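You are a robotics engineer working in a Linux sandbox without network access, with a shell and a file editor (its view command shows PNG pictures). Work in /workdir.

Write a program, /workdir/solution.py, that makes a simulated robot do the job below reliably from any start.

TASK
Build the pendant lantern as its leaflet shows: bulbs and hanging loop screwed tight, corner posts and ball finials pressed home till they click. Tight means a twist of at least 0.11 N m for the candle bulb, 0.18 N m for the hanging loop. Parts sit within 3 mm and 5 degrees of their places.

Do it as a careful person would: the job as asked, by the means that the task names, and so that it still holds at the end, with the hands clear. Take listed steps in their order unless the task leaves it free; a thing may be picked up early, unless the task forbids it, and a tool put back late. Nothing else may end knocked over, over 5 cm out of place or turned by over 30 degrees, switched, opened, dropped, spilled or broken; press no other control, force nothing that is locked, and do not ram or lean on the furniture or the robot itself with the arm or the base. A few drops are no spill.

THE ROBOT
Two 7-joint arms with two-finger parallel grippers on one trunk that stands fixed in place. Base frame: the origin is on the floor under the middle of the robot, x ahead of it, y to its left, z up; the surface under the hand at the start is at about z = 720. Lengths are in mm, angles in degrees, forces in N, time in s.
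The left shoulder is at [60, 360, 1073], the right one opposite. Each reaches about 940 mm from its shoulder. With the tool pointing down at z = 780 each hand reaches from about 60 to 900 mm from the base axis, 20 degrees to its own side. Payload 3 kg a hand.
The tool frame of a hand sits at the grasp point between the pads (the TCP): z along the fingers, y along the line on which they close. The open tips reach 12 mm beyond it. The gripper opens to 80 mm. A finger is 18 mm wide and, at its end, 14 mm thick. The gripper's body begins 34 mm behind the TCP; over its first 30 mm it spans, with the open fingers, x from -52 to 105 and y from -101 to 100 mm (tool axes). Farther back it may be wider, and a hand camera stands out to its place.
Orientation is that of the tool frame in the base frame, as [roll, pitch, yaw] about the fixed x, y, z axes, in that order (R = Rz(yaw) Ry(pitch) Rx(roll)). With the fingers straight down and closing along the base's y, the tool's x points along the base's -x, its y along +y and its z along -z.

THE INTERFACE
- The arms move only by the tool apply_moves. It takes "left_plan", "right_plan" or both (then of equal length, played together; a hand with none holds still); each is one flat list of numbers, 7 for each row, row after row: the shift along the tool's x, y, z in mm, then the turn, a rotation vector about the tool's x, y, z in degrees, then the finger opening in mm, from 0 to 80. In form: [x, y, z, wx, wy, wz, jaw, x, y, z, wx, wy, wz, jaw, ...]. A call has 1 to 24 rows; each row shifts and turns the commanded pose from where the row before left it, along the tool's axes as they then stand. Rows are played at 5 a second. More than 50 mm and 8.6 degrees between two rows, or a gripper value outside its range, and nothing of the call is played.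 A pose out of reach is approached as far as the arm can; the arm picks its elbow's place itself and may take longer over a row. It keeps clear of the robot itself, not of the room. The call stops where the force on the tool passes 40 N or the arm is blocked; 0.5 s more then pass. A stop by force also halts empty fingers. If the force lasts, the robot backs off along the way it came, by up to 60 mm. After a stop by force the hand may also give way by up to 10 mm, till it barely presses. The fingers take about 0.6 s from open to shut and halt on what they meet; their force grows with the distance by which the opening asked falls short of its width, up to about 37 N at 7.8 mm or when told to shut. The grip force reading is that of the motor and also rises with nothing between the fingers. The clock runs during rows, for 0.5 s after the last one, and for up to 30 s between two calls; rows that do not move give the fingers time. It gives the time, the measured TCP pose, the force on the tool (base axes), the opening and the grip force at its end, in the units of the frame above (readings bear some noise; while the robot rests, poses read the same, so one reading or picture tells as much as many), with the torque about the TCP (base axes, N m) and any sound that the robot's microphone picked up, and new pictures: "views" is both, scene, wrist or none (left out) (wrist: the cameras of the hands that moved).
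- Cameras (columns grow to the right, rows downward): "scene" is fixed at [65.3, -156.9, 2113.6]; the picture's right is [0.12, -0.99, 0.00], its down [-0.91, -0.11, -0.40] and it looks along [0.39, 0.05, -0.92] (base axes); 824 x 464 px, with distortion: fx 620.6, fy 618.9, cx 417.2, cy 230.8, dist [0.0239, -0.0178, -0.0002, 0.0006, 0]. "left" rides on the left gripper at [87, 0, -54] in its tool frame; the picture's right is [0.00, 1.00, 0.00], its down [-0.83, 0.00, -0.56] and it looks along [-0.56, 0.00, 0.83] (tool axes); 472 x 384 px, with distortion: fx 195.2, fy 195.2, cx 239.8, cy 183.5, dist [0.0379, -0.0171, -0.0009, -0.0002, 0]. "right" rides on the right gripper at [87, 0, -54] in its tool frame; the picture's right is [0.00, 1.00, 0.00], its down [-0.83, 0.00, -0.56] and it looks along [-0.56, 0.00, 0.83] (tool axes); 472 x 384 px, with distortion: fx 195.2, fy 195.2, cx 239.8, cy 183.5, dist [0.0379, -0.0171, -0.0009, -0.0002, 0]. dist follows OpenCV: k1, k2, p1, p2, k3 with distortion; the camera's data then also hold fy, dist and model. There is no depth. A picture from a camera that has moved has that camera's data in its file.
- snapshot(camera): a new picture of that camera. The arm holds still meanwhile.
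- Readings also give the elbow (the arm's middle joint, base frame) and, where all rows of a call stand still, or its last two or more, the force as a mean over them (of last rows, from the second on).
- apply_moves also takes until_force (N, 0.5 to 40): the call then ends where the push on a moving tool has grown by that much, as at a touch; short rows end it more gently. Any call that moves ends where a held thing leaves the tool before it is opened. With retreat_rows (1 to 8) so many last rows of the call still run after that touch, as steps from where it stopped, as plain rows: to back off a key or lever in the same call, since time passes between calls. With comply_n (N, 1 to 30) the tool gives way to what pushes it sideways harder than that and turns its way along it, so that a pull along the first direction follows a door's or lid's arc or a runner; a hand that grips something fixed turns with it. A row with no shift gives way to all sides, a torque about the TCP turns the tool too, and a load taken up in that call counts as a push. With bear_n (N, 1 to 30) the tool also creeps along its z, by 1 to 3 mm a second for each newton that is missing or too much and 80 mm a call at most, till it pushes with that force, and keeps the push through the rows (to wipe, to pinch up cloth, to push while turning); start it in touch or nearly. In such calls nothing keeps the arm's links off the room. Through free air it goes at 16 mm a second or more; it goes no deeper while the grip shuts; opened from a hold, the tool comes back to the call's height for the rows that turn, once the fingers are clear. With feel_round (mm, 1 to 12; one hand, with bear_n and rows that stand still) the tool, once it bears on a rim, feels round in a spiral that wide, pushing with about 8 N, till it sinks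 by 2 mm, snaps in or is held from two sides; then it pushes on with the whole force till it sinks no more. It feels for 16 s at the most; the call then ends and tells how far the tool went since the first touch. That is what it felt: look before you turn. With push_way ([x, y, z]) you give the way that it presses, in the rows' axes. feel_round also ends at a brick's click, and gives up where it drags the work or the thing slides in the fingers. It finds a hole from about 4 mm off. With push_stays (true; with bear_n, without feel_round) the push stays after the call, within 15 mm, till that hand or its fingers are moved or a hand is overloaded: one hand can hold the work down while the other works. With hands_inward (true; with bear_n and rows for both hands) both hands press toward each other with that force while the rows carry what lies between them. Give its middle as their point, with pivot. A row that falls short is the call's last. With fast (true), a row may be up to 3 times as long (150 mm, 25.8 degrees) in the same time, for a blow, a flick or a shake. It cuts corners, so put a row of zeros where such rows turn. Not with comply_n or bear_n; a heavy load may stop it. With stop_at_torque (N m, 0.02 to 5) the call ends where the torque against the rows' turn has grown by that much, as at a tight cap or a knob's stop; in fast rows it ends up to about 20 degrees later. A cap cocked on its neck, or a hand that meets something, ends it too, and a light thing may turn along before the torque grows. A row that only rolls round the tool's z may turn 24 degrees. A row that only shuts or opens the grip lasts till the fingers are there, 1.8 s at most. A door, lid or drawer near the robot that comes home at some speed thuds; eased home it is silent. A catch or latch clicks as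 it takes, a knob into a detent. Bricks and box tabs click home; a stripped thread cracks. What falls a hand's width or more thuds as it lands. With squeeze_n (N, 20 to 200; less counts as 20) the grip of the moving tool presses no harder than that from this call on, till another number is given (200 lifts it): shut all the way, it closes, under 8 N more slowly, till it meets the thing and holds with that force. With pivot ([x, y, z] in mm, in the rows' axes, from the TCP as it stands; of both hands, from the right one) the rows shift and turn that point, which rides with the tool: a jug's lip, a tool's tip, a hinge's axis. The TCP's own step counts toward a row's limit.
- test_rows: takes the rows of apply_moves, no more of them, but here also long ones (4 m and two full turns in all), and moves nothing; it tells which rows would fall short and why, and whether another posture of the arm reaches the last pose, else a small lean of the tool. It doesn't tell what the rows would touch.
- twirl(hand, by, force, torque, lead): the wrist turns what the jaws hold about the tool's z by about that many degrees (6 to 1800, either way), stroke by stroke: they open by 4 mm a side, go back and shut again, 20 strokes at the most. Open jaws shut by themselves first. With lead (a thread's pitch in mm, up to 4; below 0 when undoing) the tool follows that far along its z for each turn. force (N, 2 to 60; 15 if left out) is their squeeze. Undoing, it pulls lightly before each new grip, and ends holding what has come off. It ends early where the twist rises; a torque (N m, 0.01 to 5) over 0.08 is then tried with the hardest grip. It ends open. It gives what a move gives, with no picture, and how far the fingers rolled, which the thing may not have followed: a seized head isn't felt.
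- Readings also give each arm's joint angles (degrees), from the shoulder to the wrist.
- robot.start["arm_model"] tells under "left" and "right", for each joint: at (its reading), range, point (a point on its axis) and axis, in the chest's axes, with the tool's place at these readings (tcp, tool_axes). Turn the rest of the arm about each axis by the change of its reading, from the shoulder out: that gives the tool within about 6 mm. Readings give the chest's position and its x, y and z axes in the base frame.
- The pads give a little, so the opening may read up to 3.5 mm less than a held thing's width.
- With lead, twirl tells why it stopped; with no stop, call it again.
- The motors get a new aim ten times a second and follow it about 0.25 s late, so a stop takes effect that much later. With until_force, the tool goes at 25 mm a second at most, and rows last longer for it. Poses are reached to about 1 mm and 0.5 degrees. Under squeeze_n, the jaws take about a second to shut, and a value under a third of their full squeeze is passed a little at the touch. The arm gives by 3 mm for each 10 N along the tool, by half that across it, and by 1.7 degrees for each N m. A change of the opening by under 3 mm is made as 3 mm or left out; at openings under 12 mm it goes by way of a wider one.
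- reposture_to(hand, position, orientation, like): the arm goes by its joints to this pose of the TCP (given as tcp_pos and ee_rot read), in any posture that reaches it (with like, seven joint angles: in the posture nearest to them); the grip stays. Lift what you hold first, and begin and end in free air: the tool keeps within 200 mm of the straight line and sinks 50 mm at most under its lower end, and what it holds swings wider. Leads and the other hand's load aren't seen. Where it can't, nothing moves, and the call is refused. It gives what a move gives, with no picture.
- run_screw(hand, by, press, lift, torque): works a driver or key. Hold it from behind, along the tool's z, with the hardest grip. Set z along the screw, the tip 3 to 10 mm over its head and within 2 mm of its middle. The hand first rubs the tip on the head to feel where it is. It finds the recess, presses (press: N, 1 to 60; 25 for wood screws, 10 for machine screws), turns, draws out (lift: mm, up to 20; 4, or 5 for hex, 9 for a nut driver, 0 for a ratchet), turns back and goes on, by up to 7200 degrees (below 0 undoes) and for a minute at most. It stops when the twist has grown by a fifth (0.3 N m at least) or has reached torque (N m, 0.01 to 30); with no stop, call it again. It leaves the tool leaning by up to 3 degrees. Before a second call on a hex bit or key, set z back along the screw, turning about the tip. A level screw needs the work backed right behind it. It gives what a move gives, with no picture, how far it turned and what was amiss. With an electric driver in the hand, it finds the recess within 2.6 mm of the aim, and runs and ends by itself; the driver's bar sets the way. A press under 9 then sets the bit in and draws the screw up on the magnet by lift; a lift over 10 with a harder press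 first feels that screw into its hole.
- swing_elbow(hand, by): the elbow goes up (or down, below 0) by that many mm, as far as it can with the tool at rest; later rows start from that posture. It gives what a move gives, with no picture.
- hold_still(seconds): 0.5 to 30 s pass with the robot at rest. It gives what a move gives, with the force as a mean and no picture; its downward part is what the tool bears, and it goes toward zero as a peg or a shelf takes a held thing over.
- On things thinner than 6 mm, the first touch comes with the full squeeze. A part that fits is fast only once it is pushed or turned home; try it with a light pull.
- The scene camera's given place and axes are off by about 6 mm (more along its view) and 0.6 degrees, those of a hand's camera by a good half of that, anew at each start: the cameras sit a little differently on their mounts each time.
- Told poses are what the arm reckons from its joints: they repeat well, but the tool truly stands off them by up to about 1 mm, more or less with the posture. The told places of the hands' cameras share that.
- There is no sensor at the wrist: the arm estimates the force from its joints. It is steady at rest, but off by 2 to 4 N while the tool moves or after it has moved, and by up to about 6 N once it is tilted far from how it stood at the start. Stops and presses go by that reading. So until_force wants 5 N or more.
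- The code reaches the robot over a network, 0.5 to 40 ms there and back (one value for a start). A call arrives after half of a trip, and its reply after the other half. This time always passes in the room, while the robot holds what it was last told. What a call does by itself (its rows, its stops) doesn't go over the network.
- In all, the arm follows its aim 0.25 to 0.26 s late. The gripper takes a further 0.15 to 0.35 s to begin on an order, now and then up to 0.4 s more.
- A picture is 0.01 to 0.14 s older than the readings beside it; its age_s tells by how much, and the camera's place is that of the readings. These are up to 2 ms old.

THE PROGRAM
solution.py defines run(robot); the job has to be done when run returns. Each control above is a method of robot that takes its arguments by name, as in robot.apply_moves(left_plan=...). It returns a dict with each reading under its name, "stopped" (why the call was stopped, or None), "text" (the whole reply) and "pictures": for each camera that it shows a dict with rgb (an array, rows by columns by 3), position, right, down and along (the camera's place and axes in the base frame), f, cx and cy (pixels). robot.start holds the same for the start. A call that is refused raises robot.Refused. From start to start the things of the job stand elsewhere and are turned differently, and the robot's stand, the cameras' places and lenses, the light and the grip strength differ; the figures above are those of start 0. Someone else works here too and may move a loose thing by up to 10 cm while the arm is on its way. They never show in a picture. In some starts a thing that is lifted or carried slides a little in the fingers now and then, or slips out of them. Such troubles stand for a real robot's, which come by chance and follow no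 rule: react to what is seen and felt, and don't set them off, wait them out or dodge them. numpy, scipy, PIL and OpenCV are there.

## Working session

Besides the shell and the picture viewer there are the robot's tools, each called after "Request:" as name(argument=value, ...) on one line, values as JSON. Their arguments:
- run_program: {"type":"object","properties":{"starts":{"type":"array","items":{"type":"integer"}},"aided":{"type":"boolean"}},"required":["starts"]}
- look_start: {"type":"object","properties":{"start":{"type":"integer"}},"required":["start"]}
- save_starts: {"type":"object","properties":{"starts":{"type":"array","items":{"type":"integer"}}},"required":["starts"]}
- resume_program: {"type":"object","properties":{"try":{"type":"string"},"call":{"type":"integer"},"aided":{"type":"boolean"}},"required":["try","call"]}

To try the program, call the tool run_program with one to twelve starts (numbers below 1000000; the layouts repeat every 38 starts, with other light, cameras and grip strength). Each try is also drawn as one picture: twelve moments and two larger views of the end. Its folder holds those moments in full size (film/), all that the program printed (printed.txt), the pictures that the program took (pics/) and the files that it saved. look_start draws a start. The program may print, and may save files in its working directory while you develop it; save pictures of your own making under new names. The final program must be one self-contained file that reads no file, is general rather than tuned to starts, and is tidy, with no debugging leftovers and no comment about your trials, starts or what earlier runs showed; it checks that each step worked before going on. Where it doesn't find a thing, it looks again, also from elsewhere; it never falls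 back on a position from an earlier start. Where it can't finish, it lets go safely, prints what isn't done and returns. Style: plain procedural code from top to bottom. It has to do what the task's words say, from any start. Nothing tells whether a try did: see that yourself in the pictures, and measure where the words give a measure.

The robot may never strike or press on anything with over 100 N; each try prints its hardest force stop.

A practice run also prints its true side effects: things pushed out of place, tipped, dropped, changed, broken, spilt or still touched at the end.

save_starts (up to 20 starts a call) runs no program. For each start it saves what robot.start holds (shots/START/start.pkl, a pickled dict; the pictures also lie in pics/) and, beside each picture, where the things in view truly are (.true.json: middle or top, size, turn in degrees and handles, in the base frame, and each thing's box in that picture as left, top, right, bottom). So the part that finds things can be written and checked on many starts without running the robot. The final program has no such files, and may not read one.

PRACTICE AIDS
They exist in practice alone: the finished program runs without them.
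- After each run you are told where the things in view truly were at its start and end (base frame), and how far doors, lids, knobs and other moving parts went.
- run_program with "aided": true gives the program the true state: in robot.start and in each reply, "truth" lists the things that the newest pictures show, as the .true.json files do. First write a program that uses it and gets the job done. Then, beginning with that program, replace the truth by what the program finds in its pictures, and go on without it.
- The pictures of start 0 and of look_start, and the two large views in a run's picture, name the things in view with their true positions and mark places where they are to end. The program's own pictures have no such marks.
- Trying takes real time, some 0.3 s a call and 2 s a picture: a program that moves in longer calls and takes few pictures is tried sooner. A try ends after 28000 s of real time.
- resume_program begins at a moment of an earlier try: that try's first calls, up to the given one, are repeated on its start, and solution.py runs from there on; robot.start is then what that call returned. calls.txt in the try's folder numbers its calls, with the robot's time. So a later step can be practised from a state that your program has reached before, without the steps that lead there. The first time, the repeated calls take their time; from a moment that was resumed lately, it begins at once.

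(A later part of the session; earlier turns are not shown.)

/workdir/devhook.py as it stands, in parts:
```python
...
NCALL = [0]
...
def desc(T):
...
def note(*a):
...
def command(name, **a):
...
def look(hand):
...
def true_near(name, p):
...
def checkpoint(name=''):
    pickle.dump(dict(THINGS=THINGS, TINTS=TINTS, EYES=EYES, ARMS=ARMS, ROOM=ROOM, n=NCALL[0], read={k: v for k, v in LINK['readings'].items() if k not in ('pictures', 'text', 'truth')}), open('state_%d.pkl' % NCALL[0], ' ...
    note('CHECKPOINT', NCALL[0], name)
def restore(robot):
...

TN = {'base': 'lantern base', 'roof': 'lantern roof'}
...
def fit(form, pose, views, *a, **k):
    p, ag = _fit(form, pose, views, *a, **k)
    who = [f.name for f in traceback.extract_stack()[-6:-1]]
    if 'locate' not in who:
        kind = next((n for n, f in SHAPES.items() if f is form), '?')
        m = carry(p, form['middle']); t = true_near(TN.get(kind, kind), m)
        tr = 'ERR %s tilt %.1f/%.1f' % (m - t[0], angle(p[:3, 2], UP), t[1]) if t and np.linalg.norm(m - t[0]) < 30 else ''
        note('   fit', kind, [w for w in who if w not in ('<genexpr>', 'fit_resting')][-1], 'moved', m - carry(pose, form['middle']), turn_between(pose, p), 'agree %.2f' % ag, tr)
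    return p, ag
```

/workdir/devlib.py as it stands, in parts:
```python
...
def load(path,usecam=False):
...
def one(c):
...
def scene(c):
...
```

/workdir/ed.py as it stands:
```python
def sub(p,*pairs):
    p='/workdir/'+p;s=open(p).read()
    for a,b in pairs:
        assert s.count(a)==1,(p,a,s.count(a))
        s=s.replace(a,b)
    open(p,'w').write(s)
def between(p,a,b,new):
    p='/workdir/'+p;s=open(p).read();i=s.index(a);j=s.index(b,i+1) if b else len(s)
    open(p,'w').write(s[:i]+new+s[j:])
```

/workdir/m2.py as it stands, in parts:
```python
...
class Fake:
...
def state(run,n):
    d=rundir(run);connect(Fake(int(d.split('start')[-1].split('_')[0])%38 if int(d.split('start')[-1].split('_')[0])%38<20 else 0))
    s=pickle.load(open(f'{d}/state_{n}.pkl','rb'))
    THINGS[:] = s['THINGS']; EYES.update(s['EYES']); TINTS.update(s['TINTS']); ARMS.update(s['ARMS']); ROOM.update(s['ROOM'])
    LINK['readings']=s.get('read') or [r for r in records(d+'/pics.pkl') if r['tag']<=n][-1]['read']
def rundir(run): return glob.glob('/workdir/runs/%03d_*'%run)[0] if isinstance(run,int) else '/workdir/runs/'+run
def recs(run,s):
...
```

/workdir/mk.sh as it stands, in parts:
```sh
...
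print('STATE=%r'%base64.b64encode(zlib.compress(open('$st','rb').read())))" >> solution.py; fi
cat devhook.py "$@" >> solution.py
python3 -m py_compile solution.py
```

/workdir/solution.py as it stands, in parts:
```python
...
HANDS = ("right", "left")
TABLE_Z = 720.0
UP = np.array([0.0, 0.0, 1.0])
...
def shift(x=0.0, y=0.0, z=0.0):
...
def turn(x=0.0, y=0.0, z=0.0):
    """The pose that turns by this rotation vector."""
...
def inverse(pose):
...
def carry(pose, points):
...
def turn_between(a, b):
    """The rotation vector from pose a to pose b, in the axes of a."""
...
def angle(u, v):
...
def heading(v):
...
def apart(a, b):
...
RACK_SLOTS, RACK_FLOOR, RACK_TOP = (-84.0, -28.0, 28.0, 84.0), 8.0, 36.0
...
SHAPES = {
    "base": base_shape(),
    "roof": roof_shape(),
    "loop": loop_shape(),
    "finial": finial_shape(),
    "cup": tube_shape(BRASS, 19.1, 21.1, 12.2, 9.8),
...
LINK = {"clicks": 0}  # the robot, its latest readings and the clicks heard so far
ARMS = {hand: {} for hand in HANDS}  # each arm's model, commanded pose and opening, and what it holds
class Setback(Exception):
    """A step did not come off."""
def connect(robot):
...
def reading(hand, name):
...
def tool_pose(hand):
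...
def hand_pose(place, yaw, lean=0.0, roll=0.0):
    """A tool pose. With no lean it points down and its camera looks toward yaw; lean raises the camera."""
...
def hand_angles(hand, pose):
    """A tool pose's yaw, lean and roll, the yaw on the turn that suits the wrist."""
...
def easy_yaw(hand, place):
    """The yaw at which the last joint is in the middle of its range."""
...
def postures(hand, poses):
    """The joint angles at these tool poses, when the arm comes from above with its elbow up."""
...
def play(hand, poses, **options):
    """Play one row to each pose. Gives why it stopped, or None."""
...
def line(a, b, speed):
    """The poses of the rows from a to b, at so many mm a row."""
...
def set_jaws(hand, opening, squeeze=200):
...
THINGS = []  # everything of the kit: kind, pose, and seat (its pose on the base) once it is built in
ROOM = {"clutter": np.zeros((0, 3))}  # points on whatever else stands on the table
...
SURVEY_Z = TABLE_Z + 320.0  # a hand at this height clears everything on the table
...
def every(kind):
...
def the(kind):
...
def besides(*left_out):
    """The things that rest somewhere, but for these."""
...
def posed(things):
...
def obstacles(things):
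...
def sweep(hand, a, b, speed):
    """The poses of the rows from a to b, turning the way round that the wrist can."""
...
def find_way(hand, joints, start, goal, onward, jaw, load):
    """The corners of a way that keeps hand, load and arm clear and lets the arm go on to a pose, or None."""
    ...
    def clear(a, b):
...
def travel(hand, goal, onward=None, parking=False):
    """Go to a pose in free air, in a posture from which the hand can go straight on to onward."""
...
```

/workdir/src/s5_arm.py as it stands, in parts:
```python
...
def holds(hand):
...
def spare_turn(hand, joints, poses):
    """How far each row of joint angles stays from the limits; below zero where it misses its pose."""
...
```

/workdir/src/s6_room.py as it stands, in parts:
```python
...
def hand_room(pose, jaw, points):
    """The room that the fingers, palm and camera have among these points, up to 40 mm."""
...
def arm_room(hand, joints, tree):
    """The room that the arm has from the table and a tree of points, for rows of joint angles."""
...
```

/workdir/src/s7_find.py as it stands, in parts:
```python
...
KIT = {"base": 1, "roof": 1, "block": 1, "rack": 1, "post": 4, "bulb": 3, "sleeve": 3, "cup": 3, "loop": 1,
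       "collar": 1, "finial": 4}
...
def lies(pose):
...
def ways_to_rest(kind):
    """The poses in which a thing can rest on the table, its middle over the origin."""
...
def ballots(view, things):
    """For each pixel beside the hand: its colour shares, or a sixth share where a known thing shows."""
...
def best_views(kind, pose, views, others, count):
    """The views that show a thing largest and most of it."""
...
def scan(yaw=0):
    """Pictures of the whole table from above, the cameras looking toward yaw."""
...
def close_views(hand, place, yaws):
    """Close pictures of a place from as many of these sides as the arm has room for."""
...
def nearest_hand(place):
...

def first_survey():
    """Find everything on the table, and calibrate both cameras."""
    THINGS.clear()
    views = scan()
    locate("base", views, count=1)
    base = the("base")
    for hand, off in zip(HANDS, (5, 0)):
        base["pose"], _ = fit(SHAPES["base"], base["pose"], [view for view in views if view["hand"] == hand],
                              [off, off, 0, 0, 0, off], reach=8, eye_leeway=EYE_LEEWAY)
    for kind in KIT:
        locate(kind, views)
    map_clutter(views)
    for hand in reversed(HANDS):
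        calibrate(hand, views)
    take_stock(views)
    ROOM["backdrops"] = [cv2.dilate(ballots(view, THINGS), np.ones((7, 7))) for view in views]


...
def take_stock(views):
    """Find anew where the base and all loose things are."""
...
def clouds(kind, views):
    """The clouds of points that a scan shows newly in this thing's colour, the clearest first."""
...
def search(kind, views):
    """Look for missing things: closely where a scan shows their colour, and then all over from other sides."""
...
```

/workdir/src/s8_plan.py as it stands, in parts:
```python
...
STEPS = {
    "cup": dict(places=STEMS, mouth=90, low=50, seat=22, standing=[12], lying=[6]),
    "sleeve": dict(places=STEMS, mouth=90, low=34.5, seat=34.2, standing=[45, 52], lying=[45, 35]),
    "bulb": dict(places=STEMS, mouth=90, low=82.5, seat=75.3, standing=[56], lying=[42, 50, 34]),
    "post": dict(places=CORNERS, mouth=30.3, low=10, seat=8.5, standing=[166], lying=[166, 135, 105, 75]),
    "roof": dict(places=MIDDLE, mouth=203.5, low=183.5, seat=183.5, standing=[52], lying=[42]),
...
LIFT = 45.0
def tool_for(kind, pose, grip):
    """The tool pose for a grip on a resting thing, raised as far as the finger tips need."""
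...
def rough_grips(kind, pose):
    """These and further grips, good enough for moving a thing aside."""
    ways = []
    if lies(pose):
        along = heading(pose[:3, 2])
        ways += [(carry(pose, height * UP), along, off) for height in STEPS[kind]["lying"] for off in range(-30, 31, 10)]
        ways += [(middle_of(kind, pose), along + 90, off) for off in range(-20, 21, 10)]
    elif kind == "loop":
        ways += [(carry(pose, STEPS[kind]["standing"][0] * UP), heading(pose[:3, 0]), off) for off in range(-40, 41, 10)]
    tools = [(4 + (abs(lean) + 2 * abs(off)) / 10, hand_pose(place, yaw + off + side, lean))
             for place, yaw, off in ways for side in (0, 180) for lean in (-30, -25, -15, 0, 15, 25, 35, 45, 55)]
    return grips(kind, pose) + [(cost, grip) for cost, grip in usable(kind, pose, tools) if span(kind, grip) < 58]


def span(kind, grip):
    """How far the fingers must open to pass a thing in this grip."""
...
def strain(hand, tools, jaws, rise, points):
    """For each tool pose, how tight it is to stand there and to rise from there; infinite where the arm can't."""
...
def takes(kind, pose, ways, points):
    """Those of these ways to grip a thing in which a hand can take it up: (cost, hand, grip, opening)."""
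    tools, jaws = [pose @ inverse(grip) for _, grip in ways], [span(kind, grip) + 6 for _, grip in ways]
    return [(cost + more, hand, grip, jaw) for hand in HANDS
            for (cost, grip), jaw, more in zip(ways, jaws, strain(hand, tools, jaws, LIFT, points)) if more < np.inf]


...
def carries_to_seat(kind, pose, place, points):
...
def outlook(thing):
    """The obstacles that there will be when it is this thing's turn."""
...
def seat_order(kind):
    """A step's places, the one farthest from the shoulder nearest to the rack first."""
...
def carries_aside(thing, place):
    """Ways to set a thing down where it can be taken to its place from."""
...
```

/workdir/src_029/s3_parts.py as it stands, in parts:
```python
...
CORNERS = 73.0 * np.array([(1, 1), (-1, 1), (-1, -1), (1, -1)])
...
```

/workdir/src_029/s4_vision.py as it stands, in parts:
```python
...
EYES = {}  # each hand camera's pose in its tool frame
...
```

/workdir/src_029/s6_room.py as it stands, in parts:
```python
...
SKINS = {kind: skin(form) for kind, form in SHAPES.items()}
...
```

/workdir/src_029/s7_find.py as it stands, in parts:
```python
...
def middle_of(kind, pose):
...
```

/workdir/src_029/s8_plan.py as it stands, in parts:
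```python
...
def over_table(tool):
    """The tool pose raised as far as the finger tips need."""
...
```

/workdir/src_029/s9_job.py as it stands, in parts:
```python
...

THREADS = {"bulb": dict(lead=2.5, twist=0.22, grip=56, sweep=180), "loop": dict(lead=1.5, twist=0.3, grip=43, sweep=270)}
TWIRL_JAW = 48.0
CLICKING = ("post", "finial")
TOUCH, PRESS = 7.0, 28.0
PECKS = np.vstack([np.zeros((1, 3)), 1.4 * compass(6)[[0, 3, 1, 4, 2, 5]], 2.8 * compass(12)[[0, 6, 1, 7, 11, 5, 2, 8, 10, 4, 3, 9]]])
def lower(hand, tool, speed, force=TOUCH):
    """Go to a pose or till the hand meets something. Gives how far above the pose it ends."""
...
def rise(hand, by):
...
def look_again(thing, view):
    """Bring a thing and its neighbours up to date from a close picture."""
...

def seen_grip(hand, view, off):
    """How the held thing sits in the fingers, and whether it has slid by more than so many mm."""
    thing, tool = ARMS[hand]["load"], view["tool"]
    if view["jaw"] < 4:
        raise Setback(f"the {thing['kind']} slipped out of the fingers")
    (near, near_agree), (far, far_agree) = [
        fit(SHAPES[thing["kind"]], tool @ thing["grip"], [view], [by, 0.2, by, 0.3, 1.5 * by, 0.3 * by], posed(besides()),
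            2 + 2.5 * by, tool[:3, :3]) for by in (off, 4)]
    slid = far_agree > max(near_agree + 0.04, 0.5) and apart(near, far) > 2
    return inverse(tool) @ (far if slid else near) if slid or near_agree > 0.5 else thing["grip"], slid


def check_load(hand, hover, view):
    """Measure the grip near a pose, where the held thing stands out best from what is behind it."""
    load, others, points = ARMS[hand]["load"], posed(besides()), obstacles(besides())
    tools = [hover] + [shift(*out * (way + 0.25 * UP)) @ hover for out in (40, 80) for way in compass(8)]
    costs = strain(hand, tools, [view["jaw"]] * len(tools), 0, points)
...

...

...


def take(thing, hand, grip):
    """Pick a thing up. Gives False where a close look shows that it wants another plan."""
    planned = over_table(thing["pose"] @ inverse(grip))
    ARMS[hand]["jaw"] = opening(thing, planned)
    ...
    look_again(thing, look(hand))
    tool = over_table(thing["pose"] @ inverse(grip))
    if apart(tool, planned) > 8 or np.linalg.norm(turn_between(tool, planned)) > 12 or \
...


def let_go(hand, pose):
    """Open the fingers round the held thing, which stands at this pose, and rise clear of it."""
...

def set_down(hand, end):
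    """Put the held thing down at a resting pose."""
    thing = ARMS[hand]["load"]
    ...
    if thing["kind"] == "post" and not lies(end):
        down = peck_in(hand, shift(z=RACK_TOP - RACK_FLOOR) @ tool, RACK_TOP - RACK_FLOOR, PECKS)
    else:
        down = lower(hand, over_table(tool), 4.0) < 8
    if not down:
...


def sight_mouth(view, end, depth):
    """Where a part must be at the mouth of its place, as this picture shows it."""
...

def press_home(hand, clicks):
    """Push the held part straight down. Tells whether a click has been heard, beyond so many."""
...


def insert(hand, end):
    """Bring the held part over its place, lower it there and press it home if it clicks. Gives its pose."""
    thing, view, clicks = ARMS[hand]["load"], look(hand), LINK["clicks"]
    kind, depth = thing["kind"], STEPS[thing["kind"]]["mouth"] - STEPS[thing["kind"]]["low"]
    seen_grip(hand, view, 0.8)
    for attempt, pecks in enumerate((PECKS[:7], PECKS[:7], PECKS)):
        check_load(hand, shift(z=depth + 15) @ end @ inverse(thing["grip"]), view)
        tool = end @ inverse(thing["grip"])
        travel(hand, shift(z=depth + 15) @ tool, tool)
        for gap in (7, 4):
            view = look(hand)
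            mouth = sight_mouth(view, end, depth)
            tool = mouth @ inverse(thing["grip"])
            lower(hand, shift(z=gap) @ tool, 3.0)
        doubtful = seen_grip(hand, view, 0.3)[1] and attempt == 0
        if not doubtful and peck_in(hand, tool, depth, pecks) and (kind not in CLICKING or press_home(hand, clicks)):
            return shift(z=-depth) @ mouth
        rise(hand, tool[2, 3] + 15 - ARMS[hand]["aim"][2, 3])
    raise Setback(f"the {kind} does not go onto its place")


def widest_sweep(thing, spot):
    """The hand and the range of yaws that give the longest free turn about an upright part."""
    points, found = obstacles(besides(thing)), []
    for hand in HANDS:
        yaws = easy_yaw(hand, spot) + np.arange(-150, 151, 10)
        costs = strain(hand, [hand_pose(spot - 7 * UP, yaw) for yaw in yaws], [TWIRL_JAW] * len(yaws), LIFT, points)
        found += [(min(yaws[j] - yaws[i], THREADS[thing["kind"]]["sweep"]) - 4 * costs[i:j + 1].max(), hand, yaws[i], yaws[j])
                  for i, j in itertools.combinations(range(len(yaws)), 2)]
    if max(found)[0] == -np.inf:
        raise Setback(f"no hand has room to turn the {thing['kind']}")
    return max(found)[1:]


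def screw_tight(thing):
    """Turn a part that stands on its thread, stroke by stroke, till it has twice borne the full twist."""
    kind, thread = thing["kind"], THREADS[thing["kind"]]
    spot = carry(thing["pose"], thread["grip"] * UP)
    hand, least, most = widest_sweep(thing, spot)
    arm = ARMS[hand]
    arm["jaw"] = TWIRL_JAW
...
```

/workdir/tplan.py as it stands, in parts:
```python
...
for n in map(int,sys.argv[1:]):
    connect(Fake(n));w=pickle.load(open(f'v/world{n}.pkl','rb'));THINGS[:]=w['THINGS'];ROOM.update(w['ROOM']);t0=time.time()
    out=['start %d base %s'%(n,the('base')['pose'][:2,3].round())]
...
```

```bash
cd /workdir && python3 - <<'E'
from ed import *
p='src/s9_job.py'
between(p,'def seen_grip(','def check_load(','''def seen_grip(hand, view, off):
    """How the held thing sits in the fingers, and whether it has slid by more than so many mm."""
    thing, tool = ARMS[hand]["load"], view["tool"]
    axes = turn(z=heading(tool[:3, 1]) - 90)[:3, :3]
    (near, near_agree), (far, far_agree) = [
        fit(SHAPES[thing["kind"]], tool @ thing["grip"], [view], [aside, 0.2, down, 0.3, 1.5 * down, 0.3 * down],
            posed(besides()), 2 + 2.5 * down, axes) for aside, down in ((off, off), (1.5, 4))]
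    slid = far_agree > max(near_agree + 0.1, 0.5) and apart(near, far) > 2
    return inverse(tool) @ (far if slid else near) if slid or near_agree > 0.5 else thing["grip"], slid


''')
sub(p,('planned = over_table(thing["pose"] @ inverse(grip))','planned = tool_for(thing["kind"], thing["pose"], grip)'),
('    tool = over_table(thing["pose"] @ inverse(grip))','    tool = tool_for(thing["kind"], thing["pose"], grip)'),
('def set_down(hand, end):\n    """Put the held thing down at a resting pose."""','def set_down(hand, end, leeway=15.0):\n    """Put the held thing down at a resting pose, or where it touches no more than leeway above that."""'),
('''        down = peck_in(hand, shift(z=RACK_TOP - RACK_FLOOR) @ tool, RACK_TOP - RACK_FLOOR, PECKS)
    else:
        down = lower(hand, over_table(tool), 4.0) < 8''','''        down = peck_in(hand, shift(z=RACK_TOP - RACK_FLOOR) @ tool, RACK_TOP - RACK_FLOOR, PECKS)
    else:
        down = lower(hand, tool_for(thing["kind"], end, thing["grip"]), 4.0) < leeway'''))
between(p,'def press_home(',None,'''def insert(hand, end):
    """Bring the held part over its place and lower it there. Gives its pose."""
    thing, view = ARMS[hand]["load"], look(hand)
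    kind, depth = thing["kind"], STEPS[thing["kind"]]["mouth"] - STEPS[thing["kind"]]["low"]
    LINK["clicked"] = False
    for attempt, pecks in enumerate((PECKS[:7], PECKS[:7], PECKS)):
        check_load(hand, shift(z=depth + 15) @ end @ inverse(thing["grip"]), view)
        tool = end @ inverse(thing["grip"])
        travel(hand, shift(z=depth + 15) @ tool, tool)
        for gap in (7, 4):
            view = look(hand)
            mouth = sight_mouth(view, end, depth)
            tool = mouth @ inverse(thing["grip"])
            lower(hand, shift(z=gap) @ tool, 3.0)
        doubtful = seen_grip(hand, view, 0.3)[1] and attempt == 0
        if not doubtful and peck_in(hand, tool, depth, pecks):
            return shift(z=-depth) @ mouth
        rise(hand, tool[2, 3] + 15 - ARMS[hand]["aim"][2, 3])
    raise Setback(f"the {kind} does not go onto its place")


def widest_sweep(thing, spot, wanted):
    """The hand and the range of yaws that best give so long a free turn over an upright part."""
    points, found = obstacles(besides(thing)), []
    for hand in HANDS:
        yaws = easy_yaw(hand, spot) + np.arange(-150, 151, 10)
        costs = strain(hand, [hand_pose(spot - 7 * UP, yaw) for yaw in yaws], [TWIRL_JAW] * len(yaws), LIFT, points)
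        detours = (apart(ARMS[hand]["aim"], thing["pose"]) + np.abs(yaws - hand_angles(hand, ARMS[hand]["aim"])[0])) / 200
        found += [(min(yaws[j] - yaws[i], wanted) - 4 * costs[i:j + 1].max() - detours[j], hand, yaws[i], yaws[j])
                  for i, j in itertools.combinations(range(len(yaws)), 2)]
    if max(found)[0] == -np.inf:
        raise Setback(f"no hand has room over the {thing['kind']}")
    return max(found)[1:]


def press_home(hand):
    """Push straight down till the part has clicked."""
    for force in (PRESS, PRESS + 6):
        if not LINK["clicked"]:
            lower(hand, shift(z=-34) @ ARMS[hand]["aim"], 1.5, force)


def press_on_top(thing):
    """Press a part home with the tips of the shut fingers. Gives the hand that did it."""
    spot = carry(thing["pose"], (SHAPES[thing["kind"]]["corners"][:, 2].max() + 12) * UP)
    hand, _, yaw = widest_sweep(thing, spot, 0)
    travel(hand, hand_pose(spot + 14 * UP, yaw), hand_pose(spot, yaw))
    set_jaws(hand, 0)
    press_home(hand)
    rise(hand, LIFT)
    set_jaws(hand, TWIRL_JAW)
    if not LINK["clicked"]:
        raise Setback(f"the {thing['kind']} does not click")
    return hand


def screw_tight(thing):
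    """Turn a part that stands on its thread till it has twice borne the full twist. Gives the hand that did it."""
    kind, thread = thing["kind"], THREADS[thing["kind"]]
    spot = carry(thing["pose"], STEPS[kind]["standing"][0] * UP)
    hand, least, most = widest_sweep(thing, spot, thread["sweep"])
    arm = ARMS[hand]
    arm["jaw"] = TWIRL_JAW
    travel(hand, hand_pose(spot + LIFT * UP, most), hand_pose(spot, most))
    look_again(thing, look(hand))
    spot = carry(thing["pose"], STEPS[kind]["standing"][0] * UP)
    if lower(hand, hand_pose(spot, most), 5.0, 10.0) > 4:
        raise Setback(f"the hand met something on its way to the {kind}")
    held = 0
    for _ in range(int(16 / thread["lead"] * 360 / min(most - least, 120))):
        first = most if kind == "bulb" else most + 5 - (most + 5 - heading(thing["pose"][:3, 0])) % 180
        play(hand, sweep(hand, arm["aim"], hand_pose(spot, first), 25.0))
        reply = command("twirl", hand=hand, by=float(np.clip(first - least, 20, 178)), force=15, lead=thread["lead"],
                        torque=thread["twist"])
        arm.update(aim=tool_pose(hand), rests=0)
        set_jaws(hand, TWIRL_JAW)
        rolled = first - hand_angles(hand, tool_pose(hand))[0]
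        sunk = min(rolled * thread["lead"] / 360, thing["pose"][2, 3] - TABLE_Z - STEPS[kind]["seat"])
        spot, thing["pose"] = spot - sunk * UP, thing["pose"] @ shift(z=-sunk) @ turn(z=-rolled)
        held = held + 1 if "rose to the torque" in (reply["stopped"] or "") else 0
        if held == 2:
            rise(hand, LIFT)
            return hand
    raise Setback(f"the {kind} does not come tight")


def check_seat(hand, thing, place):
    """See that a part sits where it belongs, and count it as built in."""
    kind, base, views = thing["kind"], the("base")["pose"], [look(hand)]
    seat = shift(*place, STEPS[kind]["seat"]) @ turn(z=heading(thing["pose"][:3, 0]) - heading(base[:3, 0]))
    for yaws in ((), (-60, 60)):
        views += close_views(hand, middle_of(kind, base @ seat), yaws)
        pose, agree = fit(SHAPES[kind], base @ seat, views, [1, 1, 3, 0.3, 0.3, 2], posed(besides(thing)))
        note('   SEAT', kind, pose[:3, 3] - (base @ seat)[:3, 3], '%.2f' % agree)
        if agree > 0.45 and (np.abs(pose - base @ seat)[:3, 3] < (3, 3, 4)).all():
            thing.update(pose=base @ seat, seat=seat)
            return
    raise Setback(f"the {kind} does not sit right")


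# ---------------------------------------------------------------- the job

FAILED = []  # the carries that ended in a setback: hand, and its poses at both ends


def workable(thing, ways):
    """The easiest of these ways that has not failed before and that the arm can follow through."""
    tried = []
    for _, hand, grip, end in ways:
        pick, put = thing["pose"] @ inverse(grip), end @ inverse(grip)
        if any(hand == was and apart(pick, a) + apart(put, b) < 25
               and np.linalg.norm([turn_between(pick, a), turn_between(put, b)]) < 25 for was, a, b in FAILED + tried):
            continue
        tried.append((hand, pick, put))
        lifted, jaw, step = shift(z=LIFT) @ pick, span(thing["kind"], grip), STEPS[thing["kind"]]
        hover = shift(z=step["mouth"] - step["low"] + 15 if on_base(end) else LIFT) @ put
        ARMS[hand]["load"], thing["grip"] = thing, grip
        corners = find_way(hand, postures(hand, [lifted])[0], lifted, hover, put, jaw, thing)
        ARMS[hand]["load"] = None
        if corners:
            return thing, hand, grip, end
        if len(tried) == 8:
            break
    return None


def on_base(pose):
    return np.abs(carry(inverse(the("base")["pose"]), pose[:3, 3])[:2]).max() < 85


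def transfer(thing, hand, grip, end):
    """Carry out a plan. Gives False where a close look shows that it wants another."""
    note('PLAN', thing["kind"], hand, desc(thing["pose"]), 'pick', hand_angles(hand, thing["pose"] @ inverse(grip)), 'to', end[:3, 3], hand_angles(hand, end @ inverse(grip)))
    FAILED.append((hand, thing["pose"] @ inverse(grip), end @ inverse(grip)))
    taken = take(thing, hand, grip)
    if taken:
        rise(hand, LIFT)
        if on_base(end):
            thing["pose"] = insert(hand, end)
        else:
            set_down(hand, end)
    FAILED.pop()
    return taken


def loose(kind):
    return [thing for thing in every(kind) if thing["seat"] is None]


def askew(thing):
    """Whether a thing leans on something, so that a grip on it can't be trusted for building."""
    tilts = [0] + [angle(rest[:3, 2], UP) for rest in ways_to_rest(thing["kind"])]
    return all(abs(angle(thing["pose"][:3, 2], UP) - tilt) > 12 for tilt in tilts)


def bring(kind, place):
    """Get a part of this kind onto its place. Gives it and the hand that still holds it."""
    for _ in range(8):
        choices = [([] if askew(thing) else carries_to_seat(kind, thing["pose"], place, obstacles(besides(thing))), thing)
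                   for thing in loose(kind)]
        choices.sort(key=lambda choice: (not on_base(choice[1]["pose"]), choice[0][0][0] if choice[0] else np.inf))
        for ways, thing in choices:
            direct = workable(thing, ways)
            plan = direct or workable(thing, carries_aside(thing, place))
            if plan:
                break
        else:
            raise Setback(f"no {kind} is within reach" if choices else f"no {kind} is to be seen")
        hand = plan[1]
        if transfer(*plan) and direct:
            return thing, hand
        if ARMS[hand]["load"]:
            let_go(hand, thing["pose"])
    raise Setback(f"no {kind} could be brought to its place")


def occupant(kind, place):
    """The part of this kind that stands on a place, built in or not."""
    for thing in every(kind):
        at = inverse(the("base")["pose"]) @ thing["pose"]
        if at[2, 2] > 0.97 and np.allclose(at[:2, 3], place, atol=6) and STEPS[kind]["seat"] - 8 < at[2, 3] < STEPS[kind]["low"] + 5:
            return thing
    return None


def build_in(kind, place):
    """Do one step of the leaflet."""
    thing, hand = occupant(kind, place), nearest_hand(the("base")["pose"][:3, 3])
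    if thing is None:
        thing, hand = bring(kind, place)
        if kind == "post" and ARMS[hand]["aim"][2, 2] < -0.6:
            press_home(hand)
        let_go(hand, thing["pose"])
    if kind in CLICKING and not LINK["clicked"]:
        hand = press_on_top(thing)
    if kind in THREADS:
        checkpoint('screw')
        hand = screw_tight(thing)
    check_seat(hand, thing, place)
    LINK["clicked"] = False


def clear_ahead():
    """Move parts aside that no hand could get at once the lantern has grown."""
    for thing in [thing for kind in STEPS for thing in loose(kind) if not on_base(thing["pose"])]:
        kind = thing["kind"]
        for _ in range(3):
            if any(takes(kind, thing["pose"], ways(kind, thing["pose"]), outlook(thing)) for ways in (grips, rough_grips)):
                break
            plan = workable(thing, carries_aside(thing, seat_order(kind)[-1]))
            if plan is None or transfer(*plan):
                break


def to_do():
    """The kinds and places that are not built in yet, in the leaflet's order."""
    return [(kind, place) for kind in STEPS for place in seat_order(kind)
            if not any(thing["seat"] is not None and np.allclose(thing["seat"][:2, 3], place) for thing in every(kind))]


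def free_hand(hand):
    """After a setback, put back what the hand still holds and lift it clear."""
    arm, thing = ARMS[hand], ARMS[hand]["load"]
    if thing is None or not holds(hand):
        arm["load"] = None
        set_jaws(hand, arm["jaw"] or reading(hand, "grip_width") + 10)
        if arm["aim"][2, 3] < SURVEY_Z:
            rise(hand, 20)
    elif apart(tool_pose(hand) @ thing["grip"], thing["pose"]) < 8:
        let_go(hand, thing["pose"])
    else:
        rise(hand, 30)
        set_down(hand, thing["pose"], LIFT)


def look_over():
    """Free both hands and find out where everything is."""
    for hand in HANDS:
        free_hand(hand)
    views = scan()
    if "backdrops" in ROOM:
        take_stock(views)
    else:
        first_survey(views)
    checkpoint('scanned')
    for kind in filter(missing, STEPS):
        search(kind, views)


def build(unsure=True):
    """Work through the leaflet. After a setback, look the table over and try again."""
    setbacks = 0
    while setbacks < 6 and (unsure or to_do()):
        try:
            if unsure:
                look_over()
                checkpoint('surveyed')
                clear_ahead()
                unsure = False
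            checkpoint(to_do()[0][0])
            build_in(*to_do()[0])
            setbacks = 0
        except Setback as setback:
            print(f"Setback: {setback}.")
            note('SETBACK', setback, [f.name for f in traceback.extract_tb(setback.__traceback__)])
            setbacks, unsure = setbacks + 1, True


def put_down_here(hand):
    """Lower what the hand holds till it touches, and let go."""
    if ARMS[hand]["load"]:
        lower(hand, shift(z=TABLE_Z + 14 - ARMS[hand]["aim"][2, 3]) @ ARMS[hand]["aim"], 4.0)
        let_go(hand, tool_pose(hand) @ ARMS[hand]["load"]["grip"])


def withdraw():
    """End with both hands empty and clear of the work, and tell what is not done."""
    for hand, action in itertools.product(HANDS, (free_hand, put_down_here, park)):
        try:
            action(hand)
        except Setback as setback:
            print(f"Setback: {setback}.")
    short = {kind: KIT[kind] - len(every(kind)) + len(loose(kind)) for kind in STEPS}
    undone = ", ".join(f"{count} x {kind}" for kind, count in short.items() if count)
    print(f"Not built in: {undone}." if undone else "The lantern is built.")


def run(robot):
    connect(robot)
    for hand in HANDS:
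        play(hand, line(ARMS[hand]["aim"], shift(z=max(SURVEY_Z - ARMS[hand]["aim"][2, 3], 0) + 2) @ ARMS[hand]["aim"], 30.0))
    build()
    withdraw()
''')
sub(p,('dict(lead=2.5, twist=0.22, grip=56, sweep=180)','dict(lead=2.5, twist=0.22, sweep=180)'),('twist=0.3, grip=43,','twist=0.3,'))
sub('src/s7_find.py',('''def first_survey():
    """Find everything on the table, and calibrate both cameras."""
    THINGS.clear()
    views = scan()
''','''def first_survey(views):
    """Find everything on the table, and calibrate both cameras."""
    THINGS.clear()
'''))
sub('src/s8_plan.py',('''    tools, jaws = [pose @ inverse(grip) for _, grip in ways], [span(kind, grip) + 6 for _, grip in ways]
    return [(cost + more, hand, grip, jaw) for hand in HANDS
''','''    tools, jaws = [pose @ inverse(grip) for _, grip in ways], [span(kind, grip) + 6 for _, grip in ways]
    return [(cost + more, hand, grip, jaw) for hand in HANDS if ways
'''))
sub('devhook.py',("ROOM=ROOM, n=","ROOM={k: v for k, v in ROOM.items() if k != 'backdrops' or name in ('scanned', 'surveyed')}, FAILED=FAILED, n="))
open('devhook.py','a').write('''
_run = run
def run(robot):
    if "STATE" in globals():
        restore(robot); build(globals().get('UNSURE', False)); withdraw()
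    else:
        _run(robot)
_peck_in = peck_in
def peck_in(hand, tool, depth, pecks):
    n = NCALL[0]; ok = _peck_in(hand, tool, depth, pecks)
    note('   PECKS', ARMS[hand]['load']['kind'], (NCALL[0] - n + 1) // 3, ok); return ok
_identify = identify
def identify(kind, cloud, views):
    n = len(THINGS); _identify(kind, cloud, views)
    note('IDENTIFY', kind, cloud.mean(0), len(cloud), len(views), desc(THINGS[-1]['pose']) if len(THINGS) > n else None, true_near(TN.get(kind, kind), cloud.mean(0)))
''')
sub('devhook.py',("if 'locate' not in who:","if 'locate' not in who and 'identify' not in who:"))
sub('m2.py',("ROOM.update(s['ROOM'])\n","ROOM.update(s['ROOM'])\n    if 'table' in s['ROOM']: ROOM['edges']=ConvexHull(ROOM['table']).equations\n"))
sub('tplan.py',("ROOM.update(w['ROOM']);","ROOM.update(w['ROOM']);ROOM['edges']=ConvexHull(ROOM['table']).equations;"))
E
./mk.sh - && python3 -m pyflakes solution.py 2>&1 | head; ls v/world*; nproc; (python3 tplan.py 0 1 2 & python3 tplan.py 3 4 5 & python3 tplan.py 6 7 8 9; wait)
```

```text
python3.13: No module named pyflakes
v/world0.pkl
v/world1.pkl
v/world10.pkl
v/world2.pkl
v/world5.pkl
v/world6.pkl
v/world7.pkl
v/world8.pkl
v/world9.pkl
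2
start 0 base [ 680. -150.] | cu r0:6 | cu r0:6 | cu r15:9 | sl r0:5 | sl r0:5 | sl r15:9 | bu r90:8 | bu l75:8 | ASIDE bulb [ 848. -462.] r120:14 | po r0:5 | po l15:5 | po l15:5 | po l0:2 | ro l15:5 | fi r-90:7 | fi l-90:8 | fi l75:9 | fi l75:10 | co r0:6 | lo r90:8 t95
start 6 base [676. -70.] | cu r0:6 | cu r0:6 | cu l0:7 | sl r0:5 | sl r0:5 | sl r0:5 | bu r90:8 | bu r75:6 | bu r90:8 | po l25:9 | po l0:4 | po l0:3 | po l0:2 | ro l0:3 | fi r90:7 | fi l-90:7 | fi l90:6 | fi r90:7 | co r0:7 | ASIDE loop [ 854. -228.] r-165:20 t109
start 1 base [605. -20.] | cu r0:5 | cu r0:5 | cu l0:6 | sl l0:5 | sl r0:6 | sl r0:6 | bu r-45:6 | bu l-70:9 | bu l105:14 | po l0:4 | po l0:3 | po l0:3 | po l0:4 | ro l0:3 | fi r-90:6 | fi l-90:8 | fi r-90:8 | ASIDE finial [735. 165.] l-69:25 | co l0:6 | lo r90:9 t102
start 7 base [682. -80.] | EARLY collar [810. -76.] 14 | cu r0:5 | cu r0:6 | cu r0:6 | sl r0:5 | sl r0:5 | sl l0:5 | bu r-55:7 | bu r-70:8 | ASIDE bulb [ 868. -353.] r120:17 | po l25:9 | po l0:5 | po l0:3 | po l0:2 | ro l0:4 | fi r90:7 | fi l-90:7 | fi l90:7 | fi r105:9 | co r0:6 | lo r-45:8 t123
start 2 base [546. -33.] | cu l0:5 | cu r0:6 | cu r0:6 | sl l0:5 | sl l0:5 | sl r0:6 | bu r90:6 | bu r90:6 | bu r90:8 | po r0:3 | po r0:3 | po l0:4 | po r0:3 | ro l0:3 | fi r90:8 | fi l75:9 | fi r90:9 | ASIDE finial [539. 337.] l0:18 | co l0:6 | lo r90:8 t106
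start 8 base [567. -81.] | cu r0:5 | cu l0:6 | cu r0:6 | sl r0:5 | sl r0:6 | sl r0:6 | bu r90:5 | bu l90:5 | bu r90:11 | po r0:4 | po l0:3 | po l0:3 | po l0:3 | ro l0:3 | fi r90:7 | fi l-90:7 | fi l90:8 | fi l75:8 | co r0:7 | ASIDE loop [ 539. -253.] r135:17 t88
start 9 base [727.  -3.] | EARLY loop [869. -50.] NONE | cu l15:7 | cu r0:7 | cu r25:10 | sl r0:7 | sl r0:5 | sl r0:6 | bu r90:9 | bu r90:7 | bu r105:13 | po l35:9 | po l0:4 | po l0:4 | po l0:4 | ro l0:4 | fi r75:8 | fi l-90:6 | fi l105:10 | fi r-35:12 | co r-15:10 | ASIDE loop [869. -50.] NONE t70Traceback (most recent call last):
  File "/workdir/tplan.py", line 5, in <module>
    connect(Fake(n));w=pickle.load(open(f'v/world{n}.pkl','rb'));THINGS[:]=w['THINGS'];ROOM.update(w['ROOM']);ROOM['edges']=ConvexHull(ROOM['table']).equations;t0=time.time()
                                   ~~~~^^^^^^^^^^^^^^^^^^^^^^^^
FileNotFoundError: [Errno 2] No such file or directory: 'v/world3.pkl'
```

```bash
cd /workdir && cat > f33.py <<'E'
exec(open('m2.py').read())
n=9
connect(Fake(n));w=pickle.load(open(f'v/world{n}.pkl','rb'));THINGS[:]=w['THINGS'];ROOM.update(w['ROOM']);ROOM['edges']=ConvexHull(ROOM['table']).equations
t=the('loop');print(desc(t['pose']),desc(the('base')['pose']))
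now=obstacles(besides(t));g=rough_grips('loop',t['pose']);print(len(g))
T=takes('loop',t['pose'],g,now);print(len(T))
for c,h,gr,j in sorted(T,key=lambda w:w[0])[:10]: print(round(c,1),h,hand_angles(h,t['pose']@inverse(gr)),j)
for c,gr in g:
    tool=t['pose']@inverse(gr);r=hand_room(tool,span('loop',gr)+6,now)
    if r>1:
        print(hand_angles('right',tool).round(),round(r,1),[(spare_turn(h,postures(h,[tool]),tool[None]).round(),arm_room(h,postures(h,[tool]),cKDTree(now)).round()) for h in HANDS])
im=np.full((700,900,3),255,np.uint8)
for p in now[np.argsort(now[:,2])]: cv2.circle(im,(int(450-p[1]),int(1100-p[0])),1,(int(min(255,p[2]-720)),0,255-int(min(255,p[2]-720))),-1)
for p in carry(t['pose'],SKINS['loop']): cv2.circle(im,(int(450-p[1]),int(1100-p[0])),1,(0,160,0),-1)
cv2.imwrite('v/a.png',im)
E
python3 f33.py
```

```text
[869.3  -49.86 734.74] tilt 103.4 dir -70 yaw 20.2 [726.8   -3.49 720.  ] tilt 0.0 dir -4 yaw -80.9
203
0
[110.   2.   0.] 1.2 [(array([-1.]), array([62.])), (array([-1.]), array([32.]))]
[110.  17.   0.] 1.4 [(array([-1.]), array([39.])), (array([-1.]), array([26.]))]
[-70.  -7.  -0.] 1.1 [(array([-1.]), array([54.])), (array([-1.]), array([31.]))]
[-70. -27.  -0.] 1.7 [(array([-1.]), array([22.])), (array([-1.]), array([22.]))]
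[-70. -25.  -0.] 1.7 [(array([-1.]), array([22.])), (array([-1.]), array([22.]))]
[-70. -15.  -0.] 1.4 [(array([-1.]), array([41.])), (array([-1.]), array([27.]))]
[-70.   0.  -0.] 1.5 [(array([-1.]), array([65.])), (array([-1.]), array([33.]))]
[110.  -0.   0.] 1.5 [(array([-1.]), array([65.])), (array([-1.]), array([30.]))]
[110.  15.   0.] 1.4 [(array([-1.]), array([41.])), (array([-1.]), array([27.]))]
[110.  25.   0.] 1.7 [(array([-1.]), array([22.])), (array([-1.]), array([22.]))]
[-60.  15.  -0.] 3.1 [(array([-1.]), array([88.])), (array([-1.]), array([36.]))]
[120. -15.   0.] 3.1 [(array([-1.]), array([88.])), (array([-1.]), array([36.]))]
[-50. -15.  -0.] 3.5 [(array([-1.]), array([40.])), (array([-1.]), array([26.]))]
[-50.  -0.  -0.] 8.0 [(array([-1.]), array([65.])), (array([-1.]), array([33.]))]
[-50.  15.  -0.] 5.9 [(array([-1.]), array([86.])), (array([-1.]), array([36.]))]
[130. -15.   0.] 5.9 [(array([-1.]), array([86.])), (array([-1.]), array([37.]))]
[130.  -0.   0.] 8.0 [(array([-1.]), array([65.])), (array([-1.]), array([30.]))]
[130.  15.   0.] 3.5 [(array([-1.]), array([40.])), (array([-1.]), array([26.]))]
[-40.  -0.  -0.] 3.7 [(array([-1.]), array([65.])), (array([-1.]), array([33.]))]
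[-40.  15.  -0.] 9.2 [(array([-1.]), array([81.])), (array([-1.]), array([37.]))]
[-40.  25.  -0.] 1.4 [(array([-1.]), array([93.])), (array([-1.]), array([38.]))]
[140. -25.   0.] 1.4 [(array([-1.]), array([92.])), (array([-1.]), array([38.]))]
[140. -15.   0.] 9.2 [(array([-1.]), array([81.])), (array([-1.]), array([37.]))]
[140.  -0.   0.] 15.9 [(array([-1.]), array([65.])), (array([-1.]), array([30.]))]
[140.  15.   0.] 10.9 [(array([-1.]), array([40.])), (array([-1.]), array([25.]))]
[140.  25.   0.] 5.7 [(array([-1.]), array([23.])), (array([-1.]), array([15.]))]
[  0. -15.  -0.] 11.7 [(array([-1.]), array([49.])), (array([-1.]), array([31.]))]
[ 0. -0. -0.] 25.0 [(array([-1.]), array([76.])), (array([-1.]), array([34.]))]
[ 0. 15. -0.] 34.7 [(array([-1.]), array([82.])), (array([-1.]), array([38.]))]
[ 0. 25. -0.] 32.5 [(array([-1.]), array([82.])), (array([-1.]), array([39.]))]
[ 0. 35. -0.] 25.5 [(array([-1.]), array([82.])), (array([-1.]), array([36.]))]
[ 0. 45. -0.] 4.7 [(array([-1.]), array([79.])), (array([-1.]), array([32.]))]
[180.  15.   0.] 22.6 [(array([-1.]), array([48.])), (array([-1.]), array([31.]))]
[180.  25.   0.] 17.3 [(array([-1.]), array([16.])), (array([-1.]), array([25.]))]
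[180.  35.   0.] 10.7 [(array([8.]), array([-3.])), (array([-1.]), array([12.]))]
[ 10. -15.  -0.] 13.0 [(array([-1.]), array([49.])), (array([-1.]), array([33.]))]
[10. -0. -0.] 26.0 [(array([-1.]), array([76.])), (array([-1.]), array([34.]))]
[10. 15. -0.] 39.9 [(array([-1.]), array([79.])), (array([-1.]), array([37.]))]
[10. 25. -0.] 36.0 [(array([-1.]), array([77.])), (array([-1.]), array([37.]))]
[10. 35. -0.] 22.6 [(array([-1.]), array([74.])), (array([-1.]), array([36.]))]
[10. 45. -0.] 2.2 [(array([-1.]), array([71.])), (array([-1.]), array([36.]))]
[190.  15.   0.] 22.5 [(array([-1.]), array([49.])), (array([-1.]), array([33.]))]
[190.  25.   0.] 16.5 [(array([-1.]), array([19.])), (array([-1.]), array([29.]))]
[ 20. -25.  -0.] 3.1 [(array([-1.]), array([24.])), (array([-1.]), array([27.]))]
[ 20. -15.  -0.] 17.4 [(array([-1.]), array([52.])), (array([-1.]), array([32.]))]
[20. -0. -0.] 27.1 [(array([-1.]), array([76.])), (array([-1.]), array([34.]))]
[20. 15. -0.] 33.3 [(array([-1.]), array([75.])), (array([-1.]), array([36.]))]
[20. 25. -0.] 31.8 [(array([-1.]), array([71.])), (array([-1.]), array([35.]))]
[20. 35. -0.] 16.6 [(array([-1.]), array([67.])), (array([-1.]), array([31.]))]
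[200.  15.   0.] 17.4 [(array([-1.]), array([52.])), (array([-1.]), array([32.]))]
[200.  25.   0.] 3.1 [(array([-1.]), array([26.])), (array([-1.]), array([27.]))]
[ 30. -25.  -0.] 6.1 [(array([-1.]), array([33.])), (array([-1.]), array([28.]))]
[ 30. -15.  -0.] 10.2 [(array([-1.]), array([57.])), (array([-1.]), array([35.]))]
[30. -0. -0.] 21.6 [(array([-1.]), array([76.])), (array([-1.]), array([34.]))]
[30. 15. -0.] 26.3 [(array([-1.]), array([72.])), (array([-1.]), array([35.]))]
[30. 25. -0.] 25.0 [(array([-1.]), array([66.])), (array([-1.]), array([32.]))]
[30. 35. -0.] 6.6 [(array([-1.]), array([60.])), (array([-1.]), array([35.]))]
[210.  -0.   0.] 7.4 [(array([-1.]), array([76.])), (array([-1.]), array([34.]))]
[210.  15.   0.] 10.2 [(array([-1.]), array([57.])), (array([-1.]), array([35.]))]
[210.  25.   0.] 6.1 [(array([-1.]), array([33.])), (array([-1.]), array([28.]))]
[ 40. -25.  -0.] 5.7 [(array([-1.]), array([44.])), (array([-1.]), array([28.]))]
[ 40. -15.  -0.] 10.9 [(array([-1.]), array([64.])), (array([-1.]), array([37.]))]
[40. -0. -0.] 17.2 [(array([-1.]), array([76.])), (array([-1.]), array([34.]))]
[40. 15. -0.] 19.8 [(array([-1.]), array([69.])), (array([-1.]), array([34.]))]
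[40. 25. -0.] 15.5 [(array([-1.]), array([61.])), (array([-1.]), array([34.]))]
[220.  -0.   0.] 14.2 [(array([-1.]), array([76.])), (array([-1.]), array([34.]))]
[220.  15.   0.] 10.9 [(array([-1.]), array([64.])), (array([-1.]), array([37.]))]
[220.  25.   0.] 5.7 [(array([-1.]), array([44.])), (array([-1.]), array([28.]))]
```

View /workdir/v/a.png

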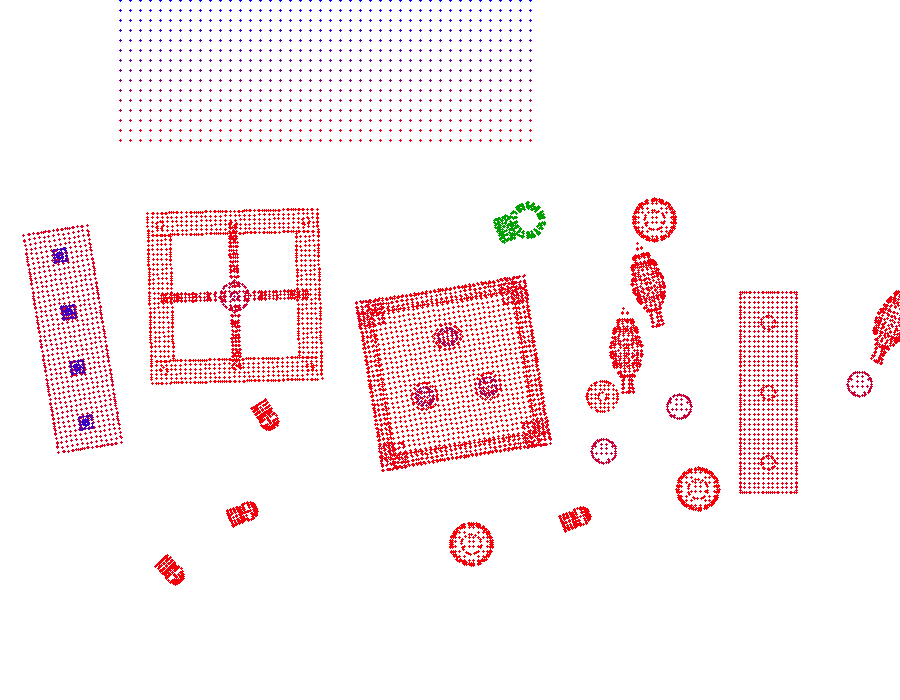

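```bash
cd /workdir && python3 - <<'E'
from ed import *
sub('src/s8_plan.py',('''    tools = [(4 + (abs(lean) + 2 * abs(off)) / 10, hand_pose(place, yaw + off + side, lean))
             for place, yaw, off in ways for side in (0, 180) for lean in (-30, -25, -15, 0, 15, 25, 35, 45, 55)]
''','''    tools = [(4 + (abs(lean) + 2 * abs(off) + 4 * abs(roll)) / 10, hand_pose(place, yaw + off + side, lean, roll))
             for place, yaw, off in ways for side in (0, 180) for roll in (0, -14, 14)
             for lean in (-25, -15, 0, 15, 25, 30, 35, 40, 45, 55)]
'''))
E
python3 f33.py | head -13; cat > f34.py <<'E'
exec(open('m2.py').read())
R=recs(29,5);i=at(R,168);V=[one(r) for r in R[i:i+12]];scene(R[i+12]);S=pickle.load(open(sorted(glob.glob('runs/029_start5/state_*'))[0],'rb'));ROOM.update(S['ROOM']);ROOM['edges']=ConvexHull(ROOM['table']).equations
for t in every('post'): print(desc(t['pose']),t['seat'] is not None)
t=[t for t in every('post') if lies(t['pose'])][0]
t0=time.time()
for pl in CORNERS:
    w=carries_to_seat('post',t['pose'],pl,obstacles(besides(t)));print(pl,len(w),[(round(c,1),h,hand_angles(h,e@inverse(g)).round(),inverse(g)[2,3].round()) for c,h,g,e in w[:2]])
w=carries_aside(t,CORNERS[0]);print(len(w),[(round(c,1),h,desc(e)) for c,h,g,e in w[:3]],time.time()-t0)
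# stray finder
V0=[one(r) for r in R[:12]];keep=list(THINGS);THINGS[:]=R[20]['things'];EYES.update(R[i+12]['eyes'])
ROOM["backdrops"] = [cv2.dilate(ballots(view, THINGS), np.ones((7, 7))) for view in V0]
THINGS[:]=[x for x in keep if x is not t]
t0=time.time();C=clouds('post',V);print([(c.mean(0),len(c)) for c in C],time.time()-t0)
t0=time.time();identify('post',C[0],best_views('post',t['pose'],V,posed(besides()),4));print(desc(THINGS[-1]['pose']),THINGS[-1]['kind'],time.time()-t0)
E
python3 f34.py
```

```text
[869.3  -49.86 734.74] tilt 103.4 dir -70 yaw 20.2 [726.8   -3.49 720.  ] tilt 0.0 dir -4 yaw -80.9
559
4
29.4 right [190.15  30.     0.  ] 58.89732449751722
30.2 right [180.15  30.   -14.  ] 56.47264031425317
31.0 right [210.15  30.     0.  ] 58.94704797474727
31.1 right [190.15  30.   -14.  ] 57.46259314689199
[110.   2.   0.] 1.2 [(array([-1.]), array([62.])), (array([-1.]), array([32.]))]
[110.  17.   0.] 1.4 [(array([-1.]), array([39.])), (array([-1.]), array([26.]))]
[-70.  -7.  -0.] 1.1 [(array([-1.]), array([54.])), (array([-1.]), array([31.]))]
[-70. -27.  -0.] 1.7 [(array([-1.]), array([22.])), (array([-1.]), array([22.]))]
[-70. -25.  -0.] 1.7 [(array([-1.]), array([22.])), (array([-1.]), array([22.]))]
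[-70. -15.  -0.] 1.4 [(array([-1.]), array([41.])), (array([-1.]), array([27.]))]
[687.34  73.95 728.5 ] tilt 0.0 dir 0 yaw 8.9 True
[565.74 -92.92 728.5 ] tilt 0.0 dir 0 yaw 8.9 True
[709.98 -70.28 728.5 ] tilt 0.0 dir 0 yaw 9.0 True
[380.6  175.19 725.57] tilt 89.8 dir 8 yaw 97.5 False
[73. 73.] 7 [(np.float64(15.3), 'right', array([-81.,  75.,   0.]), np.float64(105.0)), (np.float64(15.8), 'right', array([-81.,  90.,   0.]), np.float64(105.0))]
[-73.  73.] 12 [(np.float64(15.2), 'left', array([-81., -45.,  -0.]), np.float64(105.0)), (np.float64(15.4), 'left', array([  9., -45.,  -0.]), np.float64(105.0))]
[-73. -73.] 18 [(np.float64(9.9), 'left', array([-81., -55.,  -0.]), np.float64(105.0)), (np.float64(10.2), 'left', array([-171.,   75.,    0.]), np.float64(105.0))]
[ 73. -73.] 28 [(np.float64(14.7), 'right', array([-81.,  75.,   0.]), np.float64(105.0)), (np.float64(14.9), 'right', array([-81.,  90.,   0.]), np.float64(105.0))]
7 [(np.float64(17.1), 'left', '[543.11  51.32 730.  ] tilt 0.0 dir 0 yaw 8.9'), (np.float64(17.8), 'left', '[543.11  51.32 730.  ] tilt 0.0 dir 0 yaw 98.9'), (np.float64(18.3), 'left', '[648.83 383.5  728.  ] tilt 0.0 dir -145 yaw -3.2')] 9.890382051467896
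[(array([484.53, 188.13, 730.03]), 150), (array([763.15, -25.93, 772.22]), 27), (array([ 703.23, -163.55,  771.61]), 31), (array([444.  ,  35.11, 769.11]), 45)] 1.0813407897949219
[435.14 -57.54 727.96] tilt 87.9 dir -89 yaw 0.7 finial 1.0729432106018066
```

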